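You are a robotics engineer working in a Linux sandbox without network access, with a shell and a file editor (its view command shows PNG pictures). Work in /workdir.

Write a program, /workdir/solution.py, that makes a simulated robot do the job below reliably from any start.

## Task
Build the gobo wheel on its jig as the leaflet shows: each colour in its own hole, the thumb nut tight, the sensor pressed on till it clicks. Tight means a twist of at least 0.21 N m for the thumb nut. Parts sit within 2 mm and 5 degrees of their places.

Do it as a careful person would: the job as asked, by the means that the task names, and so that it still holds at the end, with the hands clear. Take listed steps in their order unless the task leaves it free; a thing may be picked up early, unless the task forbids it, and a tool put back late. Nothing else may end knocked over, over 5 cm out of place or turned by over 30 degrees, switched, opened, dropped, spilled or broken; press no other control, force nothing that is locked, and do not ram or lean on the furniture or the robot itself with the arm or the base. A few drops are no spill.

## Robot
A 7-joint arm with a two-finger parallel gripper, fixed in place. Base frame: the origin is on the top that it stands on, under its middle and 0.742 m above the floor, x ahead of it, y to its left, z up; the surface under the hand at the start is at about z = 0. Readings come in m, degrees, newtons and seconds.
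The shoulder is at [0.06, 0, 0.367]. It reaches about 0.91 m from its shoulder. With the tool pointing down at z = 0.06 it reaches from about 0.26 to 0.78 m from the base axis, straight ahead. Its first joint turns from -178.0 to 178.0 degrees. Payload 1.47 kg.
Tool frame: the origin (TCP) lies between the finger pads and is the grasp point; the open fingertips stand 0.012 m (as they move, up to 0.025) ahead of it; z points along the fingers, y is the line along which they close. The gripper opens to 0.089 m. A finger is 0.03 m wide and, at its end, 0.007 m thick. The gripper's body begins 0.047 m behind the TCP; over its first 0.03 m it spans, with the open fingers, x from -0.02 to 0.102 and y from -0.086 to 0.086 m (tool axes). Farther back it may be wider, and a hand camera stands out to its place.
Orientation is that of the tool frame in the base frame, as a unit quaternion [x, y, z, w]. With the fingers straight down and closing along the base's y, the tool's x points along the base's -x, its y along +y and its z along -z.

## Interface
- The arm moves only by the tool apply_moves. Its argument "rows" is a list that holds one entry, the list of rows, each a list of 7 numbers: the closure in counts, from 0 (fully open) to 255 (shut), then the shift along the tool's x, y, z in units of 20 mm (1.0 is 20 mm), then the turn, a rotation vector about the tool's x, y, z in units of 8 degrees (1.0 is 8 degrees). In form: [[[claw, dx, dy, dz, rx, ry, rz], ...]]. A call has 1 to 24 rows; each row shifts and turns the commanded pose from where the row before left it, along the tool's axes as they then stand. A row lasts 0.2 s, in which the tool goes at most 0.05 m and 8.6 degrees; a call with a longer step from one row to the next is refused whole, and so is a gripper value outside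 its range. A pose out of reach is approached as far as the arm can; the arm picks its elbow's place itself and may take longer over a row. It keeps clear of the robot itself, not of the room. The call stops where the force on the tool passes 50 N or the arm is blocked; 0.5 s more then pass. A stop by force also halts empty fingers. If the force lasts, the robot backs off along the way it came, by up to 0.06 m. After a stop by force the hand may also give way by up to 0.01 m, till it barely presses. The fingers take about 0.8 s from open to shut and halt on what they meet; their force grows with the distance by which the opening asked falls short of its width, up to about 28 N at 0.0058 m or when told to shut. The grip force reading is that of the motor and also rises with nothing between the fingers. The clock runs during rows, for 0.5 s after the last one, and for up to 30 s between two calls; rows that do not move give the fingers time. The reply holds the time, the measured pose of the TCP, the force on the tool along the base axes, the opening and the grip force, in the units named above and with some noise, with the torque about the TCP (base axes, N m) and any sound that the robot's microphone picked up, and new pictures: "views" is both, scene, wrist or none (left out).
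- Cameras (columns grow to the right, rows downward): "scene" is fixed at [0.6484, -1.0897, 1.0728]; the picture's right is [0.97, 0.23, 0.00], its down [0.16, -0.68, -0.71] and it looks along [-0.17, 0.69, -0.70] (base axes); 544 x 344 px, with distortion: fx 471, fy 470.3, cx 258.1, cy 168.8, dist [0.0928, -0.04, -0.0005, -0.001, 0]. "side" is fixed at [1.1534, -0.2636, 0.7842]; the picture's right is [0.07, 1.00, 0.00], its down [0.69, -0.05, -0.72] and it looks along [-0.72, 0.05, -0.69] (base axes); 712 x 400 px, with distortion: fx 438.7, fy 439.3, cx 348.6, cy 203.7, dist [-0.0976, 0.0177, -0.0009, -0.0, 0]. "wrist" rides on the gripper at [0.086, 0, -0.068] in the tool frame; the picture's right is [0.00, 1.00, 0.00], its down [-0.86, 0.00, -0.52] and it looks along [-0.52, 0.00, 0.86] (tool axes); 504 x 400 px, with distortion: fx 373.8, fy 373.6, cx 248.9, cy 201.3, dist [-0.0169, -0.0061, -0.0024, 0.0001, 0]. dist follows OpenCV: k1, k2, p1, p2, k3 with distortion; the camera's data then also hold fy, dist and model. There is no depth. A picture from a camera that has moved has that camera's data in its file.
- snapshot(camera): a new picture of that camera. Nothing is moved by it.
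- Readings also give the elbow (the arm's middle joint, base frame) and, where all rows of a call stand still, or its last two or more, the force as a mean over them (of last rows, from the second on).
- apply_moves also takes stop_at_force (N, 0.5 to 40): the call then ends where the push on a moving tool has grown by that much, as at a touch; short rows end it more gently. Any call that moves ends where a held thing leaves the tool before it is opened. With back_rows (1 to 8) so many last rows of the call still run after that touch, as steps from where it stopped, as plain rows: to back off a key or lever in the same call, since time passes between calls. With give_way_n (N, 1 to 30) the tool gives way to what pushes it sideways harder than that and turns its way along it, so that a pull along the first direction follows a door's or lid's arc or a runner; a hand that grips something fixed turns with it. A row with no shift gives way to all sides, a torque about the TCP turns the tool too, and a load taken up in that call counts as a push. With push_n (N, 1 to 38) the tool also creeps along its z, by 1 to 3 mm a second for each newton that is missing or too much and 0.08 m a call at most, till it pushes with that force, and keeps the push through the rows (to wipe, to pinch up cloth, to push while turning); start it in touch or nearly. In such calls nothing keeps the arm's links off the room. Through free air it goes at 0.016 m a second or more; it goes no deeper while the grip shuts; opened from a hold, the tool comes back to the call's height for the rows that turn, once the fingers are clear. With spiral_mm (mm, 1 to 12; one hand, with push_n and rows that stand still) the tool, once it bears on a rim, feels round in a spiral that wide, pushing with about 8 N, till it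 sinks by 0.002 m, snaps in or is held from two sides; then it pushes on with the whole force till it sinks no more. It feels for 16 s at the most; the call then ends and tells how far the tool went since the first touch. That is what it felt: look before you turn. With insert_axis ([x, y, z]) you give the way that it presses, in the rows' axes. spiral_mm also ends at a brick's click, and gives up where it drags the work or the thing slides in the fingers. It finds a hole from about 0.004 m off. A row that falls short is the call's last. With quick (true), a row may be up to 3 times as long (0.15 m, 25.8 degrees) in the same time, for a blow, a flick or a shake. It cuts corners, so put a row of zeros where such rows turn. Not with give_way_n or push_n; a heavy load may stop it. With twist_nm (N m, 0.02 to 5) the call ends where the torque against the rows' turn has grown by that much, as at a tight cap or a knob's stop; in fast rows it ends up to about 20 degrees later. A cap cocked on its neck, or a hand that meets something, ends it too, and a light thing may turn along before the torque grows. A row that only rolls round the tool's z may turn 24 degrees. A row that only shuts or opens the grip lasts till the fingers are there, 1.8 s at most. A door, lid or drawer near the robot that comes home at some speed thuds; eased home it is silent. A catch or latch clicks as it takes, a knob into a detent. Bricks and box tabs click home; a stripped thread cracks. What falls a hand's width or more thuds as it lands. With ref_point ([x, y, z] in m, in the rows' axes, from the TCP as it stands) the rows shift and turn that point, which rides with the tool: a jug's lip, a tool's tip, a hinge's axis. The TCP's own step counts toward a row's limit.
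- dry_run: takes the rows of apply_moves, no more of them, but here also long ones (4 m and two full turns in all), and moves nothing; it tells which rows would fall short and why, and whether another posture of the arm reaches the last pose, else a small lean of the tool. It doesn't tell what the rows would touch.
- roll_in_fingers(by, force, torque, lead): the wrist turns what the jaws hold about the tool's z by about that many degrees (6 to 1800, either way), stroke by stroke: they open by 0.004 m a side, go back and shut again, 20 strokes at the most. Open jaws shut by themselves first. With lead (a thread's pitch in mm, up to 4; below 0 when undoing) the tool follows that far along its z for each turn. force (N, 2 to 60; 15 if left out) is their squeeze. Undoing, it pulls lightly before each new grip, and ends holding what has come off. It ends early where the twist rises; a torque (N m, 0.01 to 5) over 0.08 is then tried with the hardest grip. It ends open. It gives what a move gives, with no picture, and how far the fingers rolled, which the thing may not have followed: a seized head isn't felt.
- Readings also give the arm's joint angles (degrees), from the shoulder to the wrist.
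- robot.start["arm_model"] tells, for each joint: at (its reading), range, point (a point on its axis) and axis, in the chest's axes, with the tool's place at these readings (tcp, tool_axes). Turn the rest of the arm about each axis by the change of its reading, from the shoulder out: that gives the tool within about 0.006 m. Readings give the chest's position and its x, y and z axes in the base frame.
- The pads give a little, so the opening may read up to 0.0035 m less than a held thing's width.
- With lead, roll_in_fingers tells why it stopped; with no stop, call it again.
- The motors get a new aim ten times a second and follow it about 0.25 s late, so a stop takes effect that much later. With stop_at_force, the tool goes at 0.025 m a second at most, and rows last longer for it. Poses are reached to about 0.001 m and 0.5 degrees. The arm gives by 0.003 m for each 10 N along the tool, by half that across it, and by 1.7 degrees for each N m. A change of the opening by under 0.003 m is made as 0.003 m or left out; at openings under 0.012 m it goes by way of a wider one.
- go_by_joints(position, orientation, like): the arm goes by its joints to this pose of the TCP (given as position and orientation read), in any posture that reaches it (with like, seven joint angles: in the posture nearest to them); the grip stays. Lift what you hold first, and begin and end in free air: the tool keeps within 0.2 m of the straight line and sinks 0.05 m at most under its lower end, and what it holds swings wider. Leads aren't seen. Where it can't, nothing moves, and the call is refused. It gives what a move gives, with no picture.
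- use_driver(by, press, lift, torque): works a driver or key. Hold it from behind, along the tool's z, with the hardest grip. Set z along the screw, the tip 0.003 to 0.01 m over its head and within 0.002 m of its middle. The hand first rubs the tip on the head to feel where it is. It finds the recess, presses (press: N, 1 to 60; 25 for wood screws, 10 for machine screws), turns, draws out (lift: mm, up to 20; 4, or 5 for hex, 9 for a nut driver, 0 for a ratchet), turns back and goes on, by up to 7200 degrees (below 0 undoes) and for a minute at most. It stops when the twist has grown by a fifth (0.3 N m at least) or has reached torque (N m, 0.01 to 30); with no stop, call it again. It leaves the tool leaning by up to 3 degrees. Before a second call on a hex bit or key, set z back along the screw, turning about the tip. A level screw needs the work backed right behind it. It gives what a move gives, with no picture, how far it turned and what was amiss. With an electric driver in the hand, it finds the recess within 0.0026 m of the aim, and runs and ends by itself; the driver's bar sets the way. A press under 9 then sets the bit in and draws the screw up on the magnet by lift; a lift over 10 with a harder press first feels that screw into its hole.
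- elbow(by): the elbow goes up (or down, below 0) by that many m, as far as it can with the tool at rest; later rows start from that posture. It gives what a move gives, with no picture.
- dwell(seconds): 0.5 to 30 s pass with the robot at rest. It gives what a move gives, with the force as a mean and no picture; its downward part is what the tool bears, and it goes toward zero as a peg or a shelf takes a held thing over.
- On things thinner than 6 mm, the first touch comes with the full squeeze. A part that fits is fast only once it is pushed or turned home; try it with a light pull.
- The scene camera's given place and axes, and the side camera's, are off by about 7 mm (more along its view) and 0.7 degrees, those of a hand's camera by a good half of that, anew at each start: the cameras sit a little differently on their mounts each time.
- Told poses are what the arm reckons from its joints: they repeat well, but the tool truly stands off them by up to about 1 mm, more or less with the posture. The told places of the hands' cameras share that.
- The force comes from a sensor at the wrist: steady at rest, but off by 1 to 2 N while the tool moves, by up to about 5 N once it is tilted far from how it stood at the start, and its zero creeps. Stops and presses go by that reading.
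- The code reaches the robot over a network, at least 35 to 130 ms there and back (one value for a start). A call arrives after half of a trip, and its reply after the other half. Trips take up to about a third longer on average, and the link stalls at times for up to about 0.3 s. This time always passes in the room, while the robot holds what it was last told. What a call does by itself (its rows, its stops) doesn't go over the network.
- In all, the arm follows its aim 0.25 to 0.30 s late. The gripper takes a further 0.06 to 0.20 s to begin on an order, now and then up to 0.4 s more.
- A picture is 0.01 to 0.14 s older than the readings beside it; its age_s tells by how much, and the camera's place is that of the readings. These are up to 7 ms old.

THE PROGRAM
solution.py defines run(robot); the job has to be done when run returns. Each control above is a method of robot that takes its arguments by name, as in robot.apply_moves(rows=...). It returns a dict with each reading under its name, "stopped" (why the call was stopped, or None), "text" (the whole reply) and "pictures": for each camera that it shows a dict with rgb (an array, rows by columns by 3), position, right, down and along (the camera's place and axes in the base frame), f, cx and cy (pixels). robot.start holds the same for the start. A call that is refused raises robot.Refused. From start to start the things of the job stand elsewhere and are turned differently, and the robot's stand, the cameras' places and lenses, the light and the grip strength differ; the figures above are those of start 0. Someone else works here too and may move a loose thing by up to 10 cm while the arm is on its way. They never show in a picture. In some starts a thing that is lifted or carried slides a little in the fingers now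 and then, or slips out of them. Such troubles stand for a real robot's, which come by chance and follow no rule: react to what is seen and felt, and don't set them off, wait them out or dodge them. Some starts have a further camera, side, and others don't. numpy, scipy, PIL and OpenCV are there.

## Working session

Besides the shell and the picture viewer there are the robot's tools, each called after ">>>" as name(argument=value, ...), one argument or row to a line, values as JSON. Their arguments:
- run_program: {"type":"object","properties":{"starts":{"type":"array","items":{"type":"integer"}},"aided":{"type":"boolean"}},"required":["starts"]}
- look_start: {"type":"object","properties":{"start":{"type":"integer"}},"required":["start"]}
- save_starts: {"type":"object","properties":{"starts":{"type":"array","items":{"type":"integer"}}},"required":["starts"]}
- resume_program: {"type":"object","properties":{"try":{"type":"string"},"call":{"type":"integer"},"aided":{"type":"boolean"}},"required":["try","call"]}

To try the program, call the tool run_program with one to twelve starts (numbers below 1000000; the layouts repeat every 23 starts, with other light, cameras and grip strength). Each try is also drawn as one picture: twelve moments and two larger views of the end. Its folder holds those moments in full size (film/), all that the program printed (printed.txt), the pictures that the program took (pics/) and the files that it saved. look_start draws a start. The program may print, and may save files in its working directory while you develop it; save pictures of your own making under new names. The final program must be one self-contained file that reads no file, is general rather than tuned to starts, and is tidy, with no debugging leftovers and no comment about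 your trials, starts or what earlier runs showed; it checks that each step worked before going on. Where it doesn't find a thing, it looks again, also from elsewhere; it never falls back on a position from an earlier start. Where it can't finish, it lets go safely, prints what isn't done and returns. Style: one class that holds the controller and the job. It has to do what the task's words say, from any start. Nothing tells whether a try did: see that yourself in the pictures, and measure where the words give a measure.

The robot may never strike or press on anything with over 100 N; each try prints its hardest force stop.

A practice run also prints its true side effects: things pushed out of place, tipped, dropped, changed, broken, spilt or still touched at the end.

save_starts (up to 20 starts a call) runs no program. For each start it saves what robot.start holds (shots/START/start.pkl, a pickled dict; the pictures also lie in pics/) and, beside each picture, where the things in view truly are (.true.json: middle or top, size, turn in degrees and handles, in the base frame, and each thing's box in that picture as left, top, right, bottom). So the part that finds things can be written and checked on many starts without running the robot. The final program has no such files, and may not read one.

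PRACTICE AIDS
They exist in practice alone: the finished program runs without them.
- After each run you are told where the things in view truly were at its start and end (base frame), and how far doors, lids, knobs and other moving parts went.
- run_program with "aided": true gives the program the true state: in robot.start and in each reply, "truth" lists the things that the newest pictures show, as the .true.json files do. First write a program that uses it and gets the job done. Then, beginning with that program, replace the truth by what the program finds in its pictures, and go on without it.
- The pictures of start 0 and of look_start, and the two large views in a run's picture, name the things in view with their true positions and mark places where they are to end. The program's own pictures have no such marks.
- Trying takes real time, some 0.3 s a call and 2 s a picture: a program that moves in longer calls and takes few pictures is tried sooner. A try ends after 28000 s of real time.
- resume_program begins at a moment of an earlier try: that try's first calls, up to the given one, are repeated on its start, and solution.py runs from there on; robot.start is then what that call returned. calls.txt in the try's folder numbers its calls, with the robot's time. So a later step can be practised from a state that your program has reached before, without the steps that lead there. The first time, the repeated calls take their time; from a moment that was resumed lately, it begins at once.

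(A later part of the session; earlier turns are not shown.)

```bash
cd /workdir && ls && wc -l src/*.py && cat mk.sh build.sh ed.py && cat src/a_head.py
```

```text
ba0.py
bias.py
build.sh
coarse.pkl
core.py
crop.py
dev.py
drops.py
ed.py
flips.py
kin.py
lib0.py
meas.py
mk.sh
mont.py
pics
runs
shifts.py
shots
show.py
sight.pkl
solution.py
src
src_bak3
src_bak4
start0
state.py
t1.py
t10.py
t11.py
t12.py
t13.py
t14.py
t15.py
t16.py
t17.py
t18.py
t19.py
t2.py
t20.py
t3.py
t4.py
t5.py
t6.py
t7.py
t8.py
t9.py
t_common.py
tr.sh
v
x_drop.py
x_exp.py
  205 src/a_head.py
  505 src/b_vision.py
  227 src/c_plan.py
  713 src/d_job.py
   84 src/z_dev.py
 1734 total
#!/bin/bash
# mk.sh [extra.py]: dev build
cd /workdir && cat src/[a-y]_*.py src/z_dev.py > solution.py && ./build.sh
if [ -n "$1" ]; then python3 - "$1" <<'P'
import sys
s=open('solution.py').read(); open('solution.py','w').write(s.replace('#EXTRA',open(sys.argv[1]).read()))
P
fi
python3 -c "import solution"
#!/bin/bash
cd /workdir && cat src/[a-y]_*.py > ${1:-core.py}
class edit:
    def __init__(s,p): s.p='/workdir/src/'+p; s.s=open(s.p).read()
    def __enter__(s): return s
    def __exit__(s,t,*a):
        if t is None: open(s.p,'w').write(s.s)
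    def sub(s,a,b,new):
        i=s.s.index(a); j=s.s.index(b,i) if b else len(s.s); s.s=s.s[:i]+new+s.s[j:]
    def rep(s,a,b):
        assert a in s.s,a; s.s=s.s.replace(a,b)
"""Builds the gobo wheel on its jig, guided by the wrist camera and the force sensor.

Lengths are in metres and angles in degrees, except that shapes are written in mm.
A frame is a 4 x 4 matrix.  A hand pose is (x, y, z, yaw, tilt): the camera side of the hand
faces yaw, the fingers lean that way by tilt, and they always close along a level line.
"""
from collections import Counter
from contextlib import suppress
from itertools import product
from types import SimpleNamespace

import cv2
import numpy as np
from scipy.optimize import least_squares, linear_sum_assignment
from scipy.spatial import ConvexHull
from scipy.spatial.transform import Rotation

MM = 0.001
REACH = np.array([-0.3, -0.9]), np.array([0.96, 0.9])
FAINT_EDGE = 3.0
FARTHEST_SHIFT = 0.12
MAP_CELL = 0.01
UNKNOWN_HEIGHT = 0.15
MOUNT_DOUBT = (3, 3, 8, 0.5, 0.5, 0.5)
HELD_DOUBT = (3, 0.3, 3, 0.3, 4, 1)


# ---------------------------------------------------------------- frames and shapes

def frame(x=0.0, y=0.0, z=0.0, yaw=0.0, pitch=0.0, roll=0.0):
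    result = np.eye(4)
    result[:3, :3] = Rotation.from_euler("ZYX", [yaw, pitch, roll], degrees=True).as_matrix()
    result[:3, 3] = x, y, z
    return result


def hand_frame(pose):
    x, y, z, yaw, tilt = pose
    return frame(x, y, z, yaw, -tilt, 180.0)


def moved(place, points):
    return np.asarray(points) @ place[:3, :3].T + place[:3, 3]


def yaw_of(place):
    return np.degrees(np.arctan2(place[1, 0], place[0, 0]))


def apart(first, second):
    return np.linalg.norm(first[:2, 3] - second[:2, 3])


def standing(place):
    """Whether a part stands upright on the table itself."""
    return place[2, 2] > np.cos(np.radians(8)) and place[2, 3] < 0.0035


def wrapped(angle, period=360.0):
    return (angle + period / 2) % period - period / 2


def unit(vectors):
    return vectors / np.linalg.norm(vectors, axis=-1, keepdims=True)


def polar(radius, angle):
    return radius * np.array([np.cos(np.radians(angle)), np.sin(np.radians(angle))])


def ring(radius, z, centre=(0, 0), count=32):
    """Edge samples of a level circle: rows of a point and its tangent."""
    out = polar(1.0, np.arange(count) * 360 / count).T
    points = np.c_[centre + radius * out, np.full(count, z)]
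    return np.c_[points * MM, -out[:, 1], out[:, 0], np.zeros(count)]


def line(start, end, count):
    start, along = np.array(start, float), np.subtract(end, start)
    points = start + np.linspace(0.12, 0.88, count)[:, None] * along
    return np.c_[points * MM, np.tile(along / np.linalg.norm(along), (count, 1))]


def flank(radius, z0, z1):
    """Upright lines all round a drum, of which those seen in profile are its outline."""
    return np.vstack([line((*polar(radius, angle), z0), (*polar(radius, angle), z1), 9) for angle in range(0, 360, 15)])


def rectangle(x0, x1, half_y, z, count):
    corners = [(x0, -half_y, z), (x1, -half_y, z), (x1, half_y, z), (x0, half_y, z)]
    return np.vstack([line(corners[i - 1], corners[i], count) for i in range(4)])


def box(xs, ys, zs):
    """Corners of a convex solid."""
    return np.array(list(product(xs, ys, zs)), float) * MM


def drum(radius, z0, z1, centre=(0, 0)):
    return np.vstack([ring(radius, z, centre, 16)[:, :3] for z in (z0, z1)])


# ---------------------------------------------------------------- the job, as the leaflet shows it

HOLE_ORDER = ["red", "white", "green", "orange", "purple", "yellow", "blue", "pink"]
GOBO_STEPS = ["orange", "green", "white", "red", "pink", "blue", "yellow", "purple"]
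STEPS = ["carrier", *GOBO_STEPS, "disc", "collar", "nut", "sensor"]
PLATES = ["carrier", "disc"]
HOLES = {colour: polar(56, 40 * (i + 1)) for i, colour in enumerate(HOLE_ORDER)}

JIG_EDGES = np.vstack([
    rectangle(-100, 116.5, 75, 8, 16), rectangle(-28.5, 28.5, 28.5, 50, 6), ring(22, 58),
    rectangle(81.5, 106.5, 12.5, 61.6, 4),
    *[ring(3.6, 9.8, centre, 8) for centre in product((-88, 104.3), (-63, 63))]])
JIG_BODY = [box((-100, 116.5), (-75, 75), (0, 8)), box((-29, 29), (-29, 29), (0, 58)),
            box((81.5, 106.5), (-12.5, 12.5), (0, 61.6))]
JIG_PEGS = [box((89, 99), (-7, 7), (60, 70)), drum(5, 58, 110)]
ABOVE_SPINDLE = 0.116

CARRIER_ROUND = np.vstack([ring(77.7, 4, count=64), ring(19.3, 16), ring(5.4, 16, count=12)])
CARRIER_EDGES = np.vstack([
    CARRIER_ROUND, ring(3.2, 16, (0, -14), 16), ring(10.6, 4, (56, 0)),
    *[ring(13.9, 4, centre, 20) for centre in HOLES.values()]])
DISC_ROUND = np.vstack([ring(43.3, 3, count=48), ring(15.5, 13, count=24), ring(5.3, 13, count=12)])
DISC_EDGES = np.vstack([DISC_ROUND, *[ring(7.6, 3, polar(28.85, 60 * i), 12) for i in range(6)]])
SENSOR_EDGES = np.vstack([rectangle(-9.75, 9.75, 11.75, 21, 8), rectangle(-22, -9.75, 4.3, 10, 4)])
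SENSOR_UNDER = np.vstack([
    rectangle(-5.2, 5.2, 7.2, 0, 5), rectangle(-22, -9.75, 4.3, 2.5, 4),
    *[line((-22, y, 2.5), (-22, y, 10), 4) for y in (-4.3, 4.3)],
    *[line((x, y, 0), (x, y, 21), 6) for x, y in product((-9.75, 9.75), (-11.75, 11.75))]])


def part(edges, foot, under, probe, solids, grips, seat, hue=None, outline=None, period=0):
    """What is known of a part.

    edges: those of its top; foot: the lower rim of what is gripped; under: those that show once it has fallen;
    outline: edges that look alike at any yaw; period: of its yaw, 0 if round;
    probe: where its colour shows; hue: None for a white, grey or black part;
    grips: width between the jaws, height of the fingertips, and the hand's yaws against the part;
    seat: where its foot ends, in the frame of the jig.
    """
    corners = np.vstack(solids)
    return SimpleNamespace(
        edges=edges, foot=foot, rims=np.vstack([edges, foot, *under]),
        outline=edges if outline is None else outline, period=period,
        probe=probe[:, :3], hue=hue, solids=solids, seat=np.array(seat) * MM,
        grips=[(width * MM, tips * MM, turns) for width, tips, turns in grips],
        corners=corners, core=0.86 * solids[0] + 0.14 * solids[0].mean(0),
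        radius=np.hypot(*corners[:, :2].T).max(), middle=np.array([0, 0, corners[:, 2].max() / 2]))


ANY_YAW = range(0, 360, 10)
GOBO_EDGES = np.vstack([ring(16, 18), ring(11.9, 18)])
GOBO_HUES = dict(red=1, orange=23, yellow=53, green=127, blue=222, purple=266, pink=329, white=None)
PARTS = {
    **{colour: part(GOBO_EDGES, ring(16, 6), [ring(12.8, 0), flank(16.3, 6, 18)], ring(14, 18),
                    [drum(16, 6, 18), drum(13.4, 0, 6)], [(32, 8.5, ANY_YAW)], (*HOLES[colour], 56), hue)
       for colour, hue in GOBO_HUES.items()},
    "carrier": part(CARRIER_EDGES, ring(19.3, 4), [], ring(33, 4), [drum(77.7, 0, 4), drum(19.3, 0, 16)],
                    [(38.6, 6.5, ANY_YAW)], (0, 0, 58), outline=CARRIER_ROUND, period=360),
    "disc": part(DISC_EDGES, ring(15.5, 3), [], ring(40, 3), [drum(43.3, 0, 3), drum(15.5, 0, 13)],
                 [(31, 5.5, ANY_YAW)], (0, 0, 74), outline=DISC_ROUND, period=60),
    "collar": part(np.vstack([ring(10.7, 10), ring(5.2, 10, count=20)]), ring(10.7, 0),
                   [ring(5.2, 0, count=20), flank(10.7, 0, 10)], ring(8, 10), [drum(10.7, 0, 10)],
                   [(21.4, 2.5, ANY_YAW)], (0, 0, 87)),
    "nut": part(np.vstack([ring(14.6, 13), ring(5.25, 13, count=20)]), ring(14.6, 3),
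                [ring(8.2, 0), ring(5.25, 0, count=20), flank(14.8, 3, 13)], ring(10, 13),
                [drum(14.6, 3, 13), drum(8.2, 0, 3)], [(29.2, 4, ANY_YAW)], (0, 0, 97), hue=45),
    "sensor": part(SENSOR_EDGES, rectangle(-9.75, 9.75, 11.75, 0, 8), [SENSOR_UNDER], ring(6, 21),
                   [box((-9.75, 9.75), (-11.75, 11.75), (0, 21)), box((-22, 0), (-4.3, 4.3), (2.5, 10))],
                   [(23.5, 7, (0, 180)), (19.5, 12.5, (90, 270))], (94, 0, 62), hue=185,
                   outline=ring(11, 21), period=360),
}
RIM_GRIP = (32 * MM, 14 * MM, ANY_YAW)
SENSOR_LAMP = ring(0.7, 21.5, (3.9, 6.2), 4)[:, :3]


def on_leaflet(across, up):
    return across, -96.5 + up * 0.5, 4.5 + up * 0.866


LEAFLET_EDGES = np.vstack([
    *[line(on_leaflet(-250, up), on_leaflet(250, up), 12) for up in (0, 94, 182, 270, 300)],
    *[line(on_leaflet(across, -20), on_leaflet(across, 300), 12) for across in (-210, 0, 210)]])
LEAFLET_PRINT = np.array([(*on_leaflet(across, up), 0, 0, 0) for across in np.linspace(-175, 175, 7)
                          for up in (45, 138, 226, 275)]) * MM
LEAFLET_NORMAL = np.array([0, -0.866, 0.5])
LEAFLET_SOLID = np.array([(x, y, z) for x in (-212, 212)
                          for y, z in ((-102, 0), (50, 268), (60, 268), (100, 0))]) * MM
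STAND_SOLIDS = [box((-140, 140), (-130, 217), (68, 104)), drum(112, 0, 70),
                drum(75, 100, 430, (60, 0)), drum(50, 100, 900, (-110, 170))]


WRIST_CAMERA = np.array([0.086, 0, -0.068])


def fingertip(opening):
    """How far the fingertips stand ahead of the TCP."""
    return np.interp(opening / MM, [0, 16, 30, 37, 47, 68, 89], [24.5, 25.4, 25, 24.6, 23.4, 19.5, 12.6]) * MM


def finger_solids(opening):
    outline = ((0, 0), (7, 0), (14, 24), (14, 60), (0, 60))
    return [np.array([(x * MM, side * (opening / 2 + y * MM), fingertip(opening) - back * MM)
                      for x in (-15, 15) for y, back in outline]) for side in (1, -1)]
```

```bash
cd /workdir && sed -n 1,480p src/d_job.py
```

```text
# ---------------------------------------------------------------- the controller and the job

WIDE_OPEN = 0.089
NUT_PITCH, NUT_TRAVEL, NUT_TORQUE = 1.5, 2160, 0.3      # mm, degrees, N m


class Slipped(Exception):
    """The held part has left the fingers."""


class GoboWheelBuilder:
    """Drives the arm, keeps track of the things on the table and works through the leaflet's steps."""

    def __init__(self, robot):
        self.robot = robot
        self.claw = 0
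        self.mount = np.eye(4)          # correction to the wrist camera's told place
        self.jig = self.leaflet = self.white = self.bare = None
        self.heights = np.zeros(level_grid(*REACH, MAP_CELL).shape[:2])
        self.loose = {}                 # name: where the part was last seen
        self.fitted = {}                # name: where the part sits on the jig
        self.refused = []               # hand poses that have turned out to be out of reach
        self.held = None
        self.heard = []
        self.take(robot.start)

    # ------------------------------------------------------------ moving

    def take(self, reply, aim=None):
        """Notes a reply.  Rows count from the commanded pose, which readings show only with some scatter."""
        self.reply, self.opening = reply, reply["opening"]
        self.heard.append(str(reply.get("heard")))
        self.tool = np.eye(4)
        self.tool[:3, :3] = Rotation.from_quat(reply["orientation"]).as_matrix()
        self.tool[:3, 3] = reply["position"]
        miss = np.linalg.inv(self.tool if aim is None else aim) @ self.tool
        if aim is None or reply["stopped"] or np.linalg.norm(miss[:3, 3]) > 0.003:
            self.aim = self.tool
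        else:
            self.aim = aim @ nudge(0.3 * np.r_[miss[:3, 3], Rotation.from_matrix(miss[:3, :3]).as_rotvec()])
        if self.held and (self.opening < self.held.width - 0.004 or "left the tool" in str(reply["stopped"])):
            self.loose[self.held.name], self.held = frame(*self.tool[:2, 3]), None
            raise Slipped
        return reply

    def rows_through(self, tools):
        rows = []
        for before, after in zip([self.aim, *tools], tools):
            step = np.linalg.inv(before) @ after
            turn = Rotation.from_matrix(step[:3, :3]).as_rotvec(degrees=True)
            rows.append([self.claw, *(step[:3, 3] / 0.02).tolist(), *(turn / 8).tolist()])
        return rows

    def follow(self, tools, **options):
        """Moves through the tool frames, one to a row; tells why it was stopped, if it was."""
        while tools:
            tools = between(self.aim, tools[0], 0.048, 8.4) + tools[1:]
            batch, tools = tools[:24], tools[24:]
            if self.take(self.robot.apply_moves(rows=[self.rows_through(batch)], **options), batch[-1])["stopped"]:
                return self.reply["stopped"]
        return None

    def straight(self, pose, step=0.02, **options):
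        return self.follow(between(self.aim, hand_frame(pose), step, 6), **options)

    def feel(self, pose, force=5.0):
        """Goes slowly toward a pose; true if something was touched on the way."""
        return bool(self.straight(pose, step=0.004, stop_at_force=force))

    def rise(self, by):
        self.straight(raised(pose_of(self.aim), by), step=0.012)

    def set_jaws(self, opening):
        """Opens to about that width; 0 grips as hard as the hand can."""
        self.claw = round(np.interp(opening / MM, [0, 16.1, 29.9, 46.9, 68, 88.9], [255, 210, 170, 120, 60, 0]))
        self.follow([self.aim])

    def solids(self, but=None, jig=(*JIG_BODY, *JIG_PEGS)):
        """The known things as convex solids in the base frame."""
        things = [(self.jig, jig), (self.leaflet, [LEAFLET_SOLID])]
        things += [(place, PARTS[name].solids) for name, place in {**self.loose, **self.fitted}.items()
                   if name != but]
        return [moved(place, solid) for place, solids in things if place is not None for solid in solids]

    def room(self, poses, opening=None, but=None, cargo=False):
        points = hand_points(self.opening if opening is None else opening)
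        if cargo and self.held:
            corners = PARTS[self.held.name].corners
            points = np.vstack([points, *(moved(self.held.grip, corners * [k, k, 1]) for k in (1, 0.7, 0.4, 0.1))])
        return gaps(poses, points, self.solids(but), self.heights)

    def crowding(self, poses, opening=None, but=None, least=0.002):
        """A cost for each hand pose: low with room to spare, infinite if it doesn't fit or is out of reach."""
        gap, unknown, in_reach = self.room(poses, opening, but)
        cost = (np.maximum(0.012 - gap[:, :-1], 0) ** 2).sum(1) / 0.004 ** 2 + unknown / 0.005
        cost += np.array([(about_arm(pose)[3] / 90) ** 2 for pose in poses])
        for refused in self.refused:
            in_reach &= (np.abs(wrapped(poses - refused)) > [0.004, 0.004, 0.004, 15, 5]).any(1)
        return np.where(in_reach & (gap[:, :-1].min(1) > least) & (gap[:, -1] > 0), cost, np.inf)

    def route(self, goal):
        """The lowest way to a hand pose that keeps clear of things, or None."""
        start, options = pose_of(self.aim), []
        ends, unknown_at_ends, _ = self.room([start, goal], cargo=True)
        wanted = np.minimum(ends.min(0) - 0.002, 0.02)
        for way in ways(start, goal):
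            gap, unknown, in_reach = self.room(swing(way, 0.012, 5), cargo=True)
            if in_reach[3:].all() and (gap.min(0) > np.minimum(wanted, 0.004)).all():
                options.append((max((wanted - gap.min(0)).max(), unknown.max() - unknown_at_ends.max()), way))
                if options[-1][0] <= 0:
                    break
        return min(options, key=lambda option: option[0])[1] if options else None

    def travel(self, goal, then=None):
        """Goes to a hand pose, if the arm can get there and on to a further one."""
        way = self.route(goal)
        if way is None:
            return False
        coarse = swing(way + ([] if then is None else [then]), 0.15, 30)
        coarse = coarse[np.unique(np.linspace(0, len(coarse) - 1, 24).round().astype(int))]
        if "fall short" in self.robot.dry_run(rows=[self.rows_through([hand_frame(p) for p in coarse])])["text"]:
            return False
        if self.follow([hand_frame(pose) for pose in swing(way, 0.04, 8)]) and not self.held:
            self.rise(0.05)
        return np.linalg.norm(self.tool[:3, 3] - goal[:3]) < 0.01

    def travel_to_best(self, poses, costs, lead_in=lambda pose: pose):
        """Goes to the lead-in of the cheapest pose that can be reached; gives its index, or None."""
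        order = [index for index in np.argsort(costs)[:12] if np.isfinite(costs[index])]
        if order and abs(self.reply["joint angles"][2]) > 45 and abs(pose_of(self.aim)[4]) < 15:
            self.take(self.robot.elbow(by=0.3))
        for fresh_posture in (False, True):
            if order and fresh_posture:
                self.unwind()
            for index in order:
                if self.travel(lead_in(poses[index]), poses[index]):
                    return index
        if not self.wrist_turned_over():
            self.refused += [poses[index] for index in order]
        return None

    def wrist_turned_over(self):
        return abs(self.reply["joint angles"][4]) > 100

    def unwind(self):
        """Rises and brings the arm into its plain upright posture."""
        direction = np.clip(bearing(self.tool[:3, 3])[1], -90, 90)
        goal = pose_at(0.45, direction, 0.45, tilt=10)
        if self.jig is None or not self.travel(goal):
            self.rise(max(0.45 - self.tool[2, 3], 0))
        quaternion = Rotation.from_matrix(hand_frame(goal)[:3, :3]).as_quat()
        with suppress(self.robot.Refused):
            self.take(self.robot.go_by_joints(position=goal[:3].tolist(), orientation=quaternion.tolist(),
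                                              like=[direction, -10, 0, 100, 0, 70, 0]))

    # ------------------------------------------------------------ looking

    def look(self):
        """A wrist picture taken at rest, with the fingers struck out."""
        self.follow([self.aim], views="wrist")
        view = make_view(self.reply["pictures"]["wrist"])
        view.camera = view.camera @ self.mount
        return covered(view, [moved(self.tool, solid) for solid in finger_solids(self.opening)], 1)

    def look_wide(self):
        if self.claw:
            self.set_jaws(WIDE_OPEN)
        return self.look()

    def look_at(self, point, distance, sides):
        """Pictures of a point from as near each side (twist and tilt) as the arm has room for."""
        choices = np.array(list(product((1, 1.25, 1.6), range(-120, 121, 30), (-15, 0, 15, 31, 45))))
        poses = [looking_at(point, distance * further, twist, tilt) for further, twist, tilt in choices]
        costs, views = self.crowding(poses, WIDE_OPEN, least=0.015) * 0.1, []
        for side in sides:
            index = self.travel_to_best(poses, costs + np.abs(choices - [1, *side]) @ [4, 1 / 30, 1 / 20])
            if index is not None:
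                views.append(self.look_wide())
                costs[(choices[:, 1:] == choices[index, 1:]).all(1)] = np.inf
        return views

    def survey(self, offset=0.0):
        """Pictures of the whole table in reach, from well above everything on it."""
        inner = [pose_at(0.45, direction + offset, 0.42, tilt=10) for direction in range(-90, 91, 45)]
        outer = [pose_at(0.62, direction - offset, 0.42, tilt=31) for direction in range(85, -86, -34)]
        return [self.look_wide() for pose in inner + outer if self.travel(pose)]

    def study_table(self):
        """Finds jig, leaflet and parts, and sets the camera's mount right on the jig."""
        views = []
        for offset in (0, 17, -17):
            views += self.survey(offset)
            clear = [covered(view, STAND_SOLIDS) for view in views]
            (jig, jig_score), (leaflet, leaflet_score) = find_jig(clear), find_leaflet(clear)
            if jig_score > 0.38 and leaflet_score > 0.35:
                break
        else:
            raise RuntimeError("the jig or the leaflet was not found")
        self.jig, self.leaflet, self.white = jig, leaflet, paper_white(clear, leaflet)

        close = self.look_at(jig[:3, 3] + [0, 0, 0.04], 0.27, [(-90, 15), (0, 15), (90, 15)])
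        close += self.look_at(jig[:3, 3] + [0, 0, 0.05], 0.19, [(0, 0)])
        close = [covered(view, STAND_SOLIDS) for view in close]
        self.jig, self.mount = calibrate(close, jig)
        for view in views + close:
            view.camera = view.camera @ self.mount
        if shows(close, JIG_EDGES, self.jig) < 0.45:
            raise RuntimeError("the jig does not look as expected")

        self.find_parts(views)
        known = STAND_SOLIDS + self.solids()
        near_jig = np.vstack([moved(self.jig, ring(radius, 0, count=60)[:, :3]) for radius in (140, 170, 200)])
        colours = [colour_at(covered(view, known), near_jig) for view in close]
        self.heights, self.bare = map_table(views, known, np.median(colours, 0) + 1)

    def find_parts(self, views):
        """Notes the loose parts that the views show, and gives their names."""
        names = [name for name in STEPS if name not in self.fitted and not (self.held and self.held.name == name)]
        fixed = STAND_SOLIDS + [moved(self.leaflet, LEAFLET_SOLID)]
        fixed += [moved(self.jig, each) for each in JIG_BODY + JIG_PEGS]
        fixed += [moved(place, each) for name, place in self.fitted.items() for each in PARTS[name].solids]
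        found = [sight for view in views
                 for sight in sightings(covered(view, fixed, 1), names, self.white, self.loose)]
        places = {name: sight.place for name, sight in identify(found, names, self.loose).items()}
        self.loose.update(places)
        return set(places)

    def fallen_in(self, views, name, spots, step):
        solids = STAND_SOLIDS + self.solids(name, JIG_BODY)
        return find_fallen(views, name, spots, step, self.white, self.jig, solids) if views else []

    def examine(self, name, middle):
        """Looks closely from three sides at how a part lies: its place, and how well it shows."""
        views = self.look_at(middle, 0.16 + PARTS[name].radius, [(-120, 0), (0, 0), (120, 0)])
        spots = layers(around(frame(*middle), 0.01, 0.002), middle[2] + np.arange(-0.01, 0.011, 0.002))
        place, score = (self.fallen_in(views, name, spots, 15) or [(frame(*middle), 0.0)])[0]
        if name == "collar" and place[2, 2] < 0:
            place = place @ frame(*2 * PARTS[name].middle, roll=180)
        if score and standing(place):
            place = frame(*place[:2, 3], 0.0, yaw_of(place))
            place = settle_on(views, name, place)[0] if name in PLATES else place
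        return place, score

    def search(self, name):
        """Looks for a part, in any attitude, around its last known place and then all over the table."""
        last = self.loose.pop(name, None)
        for offset in (None, 17, 0, -17)[last is None:]:
            if offset is None:
                views = self.look_at(last[:3, 3], 0.36, [(-90, 0), (0, 15), (90, 0)])
                spots = layers(around(last, 0.17, 0.004), np.arange(0.005, 0.125, 0.004))
            else:
                views = self.survey(offset)
                spots = layers(level_grid(*REACH, 0.004).reshape(-1, 3), (0.007, 0.011, 0.016))
            places = [self.loose.pop(name)] if name in self.find_parts(views) else []
            places = [place for place, score in self.fallen_in(views, name, spots, 30) if score > 0.15] + places
            best = 0.45
            for _ in range(4):
                if places and best < 0.6:
                    place, score = self.examine(name, moved(places[0], PARTS[name].middle))
                    if score > best:
                        self.loose[name], best = place, score
                    places = [each for each in places if apart(each, places[0]) > 0.025]
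            if name in self.loose:
                return
        raise RuntimeError(f"{name} was not found")

    # ------------------------------------------------------------ taking parts

    def seat(self, name):
        """Where a part belongs; a gobo's hole goes with the carrier."""
        base = self.fitted.get("carrier", self.jig) if name in HOLES else self.jig
        return frame(*moved(base, PARTS[name].seat * [1, 1, 0])[:2], PARTS[name].seat[2], yaw_of(self.jig))

    def seat_poses(self, name, grip):
        """The hand poses that bring a part, held in that way, to its seat, and their costs."""
        poses = [pose_of(self.seat(name) @ frame(yaw=turn) @ np.linalg.inv(grip))
                 for turn in range(0, 360, PARTS[name].period or 10)]
        opening = (self.held.width if self.held else PARTS[name].grips[0][0] + 0.002) + 0.007
        return poses, self.crowding(raised(np.array(poses), resting_height(name, grip)), opening, least=0.0)

    def seat_costs(self, name, poses):
        """For each of these like grasps of a part, the cost of the best way onto its seat."""
        costs = [self.seat_poses(name, np.linalg.inv(hand_frame(pose)) @ self.loose[name])[1].min()
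                 for pose in (poses if PARTS[name].period == 360 else poses[:1])]
        return np.resize(costs, len(poses))

    def keeps_in_view(self, name, poses):
        """From which hand poses nothing hides a part from the wrist camera."""
        cameras, solids = np.array([moved(hand_frame(pose), WRIST_CAMERA) for pose in poses]), self.solids(name)
        top = moved(self.loose[name], PARTS[name].probe[::8])
        return np.all([in_sight(cameras, point, STAND_SOLIDS + solids) for point in top], 0)

    def grasps(self, name):
        """The ways to take a part: hand pose, width, opening, whether it can go on the jig so, and cost.

        Only where no plain grasp reaches its seat does a part go on the jig by its rim or in a leaning hand.
        """
        kinds = [*product([0], PARTS[name].grips + [RIM_GRIP] * (name in HOLES)),
                 *product((12, -12, 22, -22, 32, -32, 42, 50), PARTS[name].grips)]
        found, upright_reaches = [], False
        for tilt, (width, tips, turns) in kinds:
            detour = 10 + abs(tilt) / 5
            cheapest = min((each.cost for each in found), default=np.inf)
            if upright_reaches and (tips == RIM_GRIP[1] or (tilt and cheapest < detour)):
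                continue
            poses = [grasp_pose(self.loose[name], width, tips, turn, tilt) for turn in turns]
            onward = np.full(len(poses), np.inf)
            if not tilt or (abs(tilt) < 25 and not upright_reaches):
                onward = self.seat_costs(name, poses)
                upright_reaches |= not tilt and np.isfinite(onward).any()
            in_view = self.keeps_in_view(name, poses)
            for spare, penalty in ((0.016, 0), (0.008, 2)):
                costs = np.maximum(*(self.crowding([drawn_back(pose, back) for pose in poses], width + spare, name)
                                     for back in (0, 0.035)))
                costs += penalty + np.where(np.isfinite(onward), np.minimum(onward / 4, 5) + abs(tilt) / 10, detour)
                found += [SimpleNamespace(pose=poses[i], width=width, opening=width + spare, cost=costs[i],
                                          direct=np.isfinite(onward[i]))
                          for i in np.flatnonzero(in_view & np.isfinite(costs))]
        return found

    def come_near(self, name, distance, shunned):
        """Brings the hand that far in front of the best grasp of a part; gives the grasp, or None."""
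        grasps = self.grasps(name)
        costs = [each.cost + shunned(each.pose) for each in grasps]
        if grasps and distance < 0.1:
            self.set_jaws(grasps[np.argmin(costs)].opening)
        index = self.travel_to_best([each.pose for each in grasps], costs, lambda pose: drawn_back(pose, distance))
        if index is None:
            return None
        if distance < 0.1 and abs(self.opening - grasps[index].opening) > 0.003:
            self.set_jaws(grasps[index].opening)
        return grasps[index]

    def take_up(self, name, tried):
        """One attempt to grip a part and lift it, from another side than those tried; gives the grasp, or None."""
        def shunned(pose):
            return sum(2 * (abs(wrapped(pose[3] - yaw)) < 35) for yaw in tried)

        if not self.come_near(name, 0.12, shunned) or name not in self.find_parts([self.look()]):
            self.recover(name)
        before, facing = self.loose[name], yaw_of(self.aim)
        grasp = self.come_near(name, 0.036, lambda pose: shunned(pose) + abs(wrapped(pose[3] - facing)) / 45)
        if not grasp:
            raise RuntimeError(f"the hand can't get at {name}")
        tried.append(grasp.pose[3])
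        place, score = locate(self.look(), name, before, around(before, 0.006, 0.0005))
        if score < 0.4:
            return None
        pose = grasp.pose + np.r_[place[:3, 3] - before[:3, 3], wrapped(yaw_of(place) - yaw_of(before)), 0]
        self.straight(drawn_back(pose, 0.03))
        if not self.feel(pose):
            self.set_jaws(0)
            if abs(self.opening - grasp.width) < 0.003 and self.note_grip(name, grasp.width, place):
                self.rise(0.03)
                return grasp
            self.set_jaws(grasp.opening)
        self.straight(drawn_back(pose, 0.04))
        return None

    def note_grip(self, name, width, place):
        """Measures how the part, still standing, sits between the closed fingers; false if it isn't the part."""
        view, to_tool, along, across = self.look(), np.linalg.inv(self.tool), *self.tool[:3, :2].T * [1, 1, 0]
        spot = place[:3, 3] - across * moved(to_tool, place[:3, 3])[1]
        place, score = locate(view, name, place, spot + np.outer(np.arange(-6, 6.1, 0.5), unit(along)) * MM)
        colour = colour_at(view, moved(place, PARTS[name].probe)) / self.white
        if score < 0.3 or (name in HOLES and rules_out(name, colour)):
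            return False
        if name == "sensor":
            squared = yaw_of(place) - wrapped(yaw_of(place) - yaw_of(self.tool), 90)
            place = frame(*place[:3, 3] - across * moved(to_tool, place[:3, 3])[1], squared)
        self.held = SimpleNamespace(name=name, width=width, grip=to_tool @ place, view=view, tool=self.tool)
        del self.loose[name]
        return True

    def check_grip(self, view):
        """Follows a part that has slid in the fingers; false if it has swung too far to be fitted so."""
        held = self.held
        if stayed_put(held.view, view, held.name, held.tool @ held.grip):
            return True
        before, now = (np.linalg.inv(tool) @ locate_held(each, held.name, tool @ held.grip, tool, self.white)
                       for each, tool in ((held.view, held.tool), (view, self.tool)))
        change = now @ np.linalg.inv(before)
        held.grip, held.view, held.tool = change @ held.grip, view, self.tool
        return change[2, 2] > np.cos(np.radians(8))

    def let_go(self):
        """Opens a little and draws straight back; gives where the part was left."""
        held, self.held = self.held, None
        place = self.tool @ held.grip
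        self.set_jaws(held.width + 0.007)
        self.straight(drawn_back(pose_of(self.aim), 0.036), step=0.012)
        return place

    def set_aside(self):
        """Puts the held part down, as near upright as may be, on a bare spot from which it is easy to take."""
        name, grip, grid = self.held.name, self.held.grip, level_grid(*REACH, MAP_CELL)
        rest = best_rest(name, grip, hand_points(self.held.width))
        radius = np.linalg.norm(grid[..., :2] - SHOULDER[:2], axis=2)
        for _ in range(3):
            free = np.uint8(self.bare)
            for corners in STAND_SOLIDS + self.solids():
                cv2.fillConvexPoly(free, cv2.convexHull(np.int32(np.round((corners[:, :2] - REACH[0]) / MAP_CELL))), 0)
            spare = cv2.distanceTransform(free, cv2.DIST_L2, 5) * MAP_CELL - PARTS[name].radius
            spots = grid[::2, ::2][((spare > 0.03) & (radius > 0.3) & (radius < 0.64))[::2, ::2]]
            if not len(spots):
                break
            poses = np.array([(*spot[:2], rest.height, bearing(spot)[1], rest.tilt) for spot in spots])
            poses[:, :2] = [2 * pose[:2] - moved(hand_frame(pose) @ grip, PARTS[name].middle)[:2] for pose in poses]
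            costs = np.linalg.norm(spots - self.tool[:3, 3], axis=1) / 0.05
            costs += np.maximum(0.06 - sample(np.float32(spare), (spots[:, :2] - REACH[0]) / MAP_CELL), 0) / 0.006
            costs += self.crowding(poses, self.held.width + 0.016, least=-0.001)
            for tilt in (0,) if rest.upright else (-30, 50):
                onward = [grasp_pose(frame(*spot), 0.032, 0.006, bearing(spot)[1], tilt) for spot in spots]
                costs += np.minimum(self.crowding(onward, 0.048), 50)
            index = self.travel_to_best(poses, costs, lambda pose: raised(pose, 0.03))
            if index is None:
                break
            self.feel(raised(poses[index], -0.012), 4)
            if self.tool[2, 3] < rest.height + 0.007:
                place = self.let_go()
                self.loose[name] = frame(*place[:2, 3], 0.0, yaw_of(place)) if rest.upright else place
                return
            self.bare &= np.linalg.norm(grid - spots[index], axis=2) > PARTS[name].radius
            self.rise(0.03)
        raise RuntimeError(f"there is no free spot to put {name} down")

    def take_fallen(self, name, tried):
        """One attempt to grip a part that lies in any attitude and to draw it clear; true if it is held."""
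        place, best = self.loose[name], {}
        grasps = fallen_grasps(name, place)
        for first in range(0, len(grasps), 300):
            batch = grasps[first:first + 300]
            if len(best) >= 12 and batch[0].cost > min(each.cost for each in best.values()):
                break
            for width in {each.width for each in batch}:
                alike = [each for each in batch if each.width == width]
                costs = np.maximum(*(self.crowding([drawn_back(each.pose, back) for each in alike], width + 0.009,
                                                   least=0.001) for back in (0, 0.035)))
                for each, cost in zip(alike, costs):
                    each.cost += cost / 2 + sum(3 * (np.abs(wrapped(each.pose - pose))[3:] < 20).all() for pose in tried)
                    side = tuple(each.pose[3:])
                    if each.cost < (best[side].cost if side in best else np.inf):
                        best[side] = each
        grasps = sorted(best.values(), key=lambda each: each.cost)
        if not grasps:
            raise RuntimeError(f"there is no room to take {name} where it has fallen")
        self.set_jaws(grasps[0].width + 0.009)
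        index = self.travel_to_best([each.pose for each in grasps], [each.cost for each in grasps],
                                    lambda pose: drawn_back(pose, 0.036))
        if index is None:
            raise RuntimeError(f"{name} has fallen out of reach")
        pose, width = grasps[index].pose, grasps[index].width
        tried.append(pose)
        self.set_jaws(width + 0.009)
        if not self.feel(pose) or np.linalg.norm(self.tool[:3, 3] - pose[:3]) < 0.003:
            self.set_jaws(0)
            if abs(self.opening - width - 0.001) < 0.004:
                grip = np.linalg.inv(self.tool) @ self.loose.pop(name)
                self.held = SimpleNamespace(name=name, width=width, grip=grip)
            else:
                self.set_jaws(width + 0.009)
        if self.held and apart(place, self.jig) < 0.012:
            self.feel(raised(pose, max(ABOVE_SPINDLE + 0.005 - place[2, 3], 0.01)), 15)
        else:
            self.feel(drawn_back(pose, 0.036), 15)
        return bool(self.held)

    def recover(self, name):
        """Finds a part that is not where it was thought to be, and stands it on the table if it has fallen."""
        tried = []
        for _ in range(8):
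            self.search(name)
            if standing(self.loose[name]):
                return
            with suppress(Slipped):
                if self.take_fallen(name, tried):
                    self.set_aside()
                    tried.clear()
```

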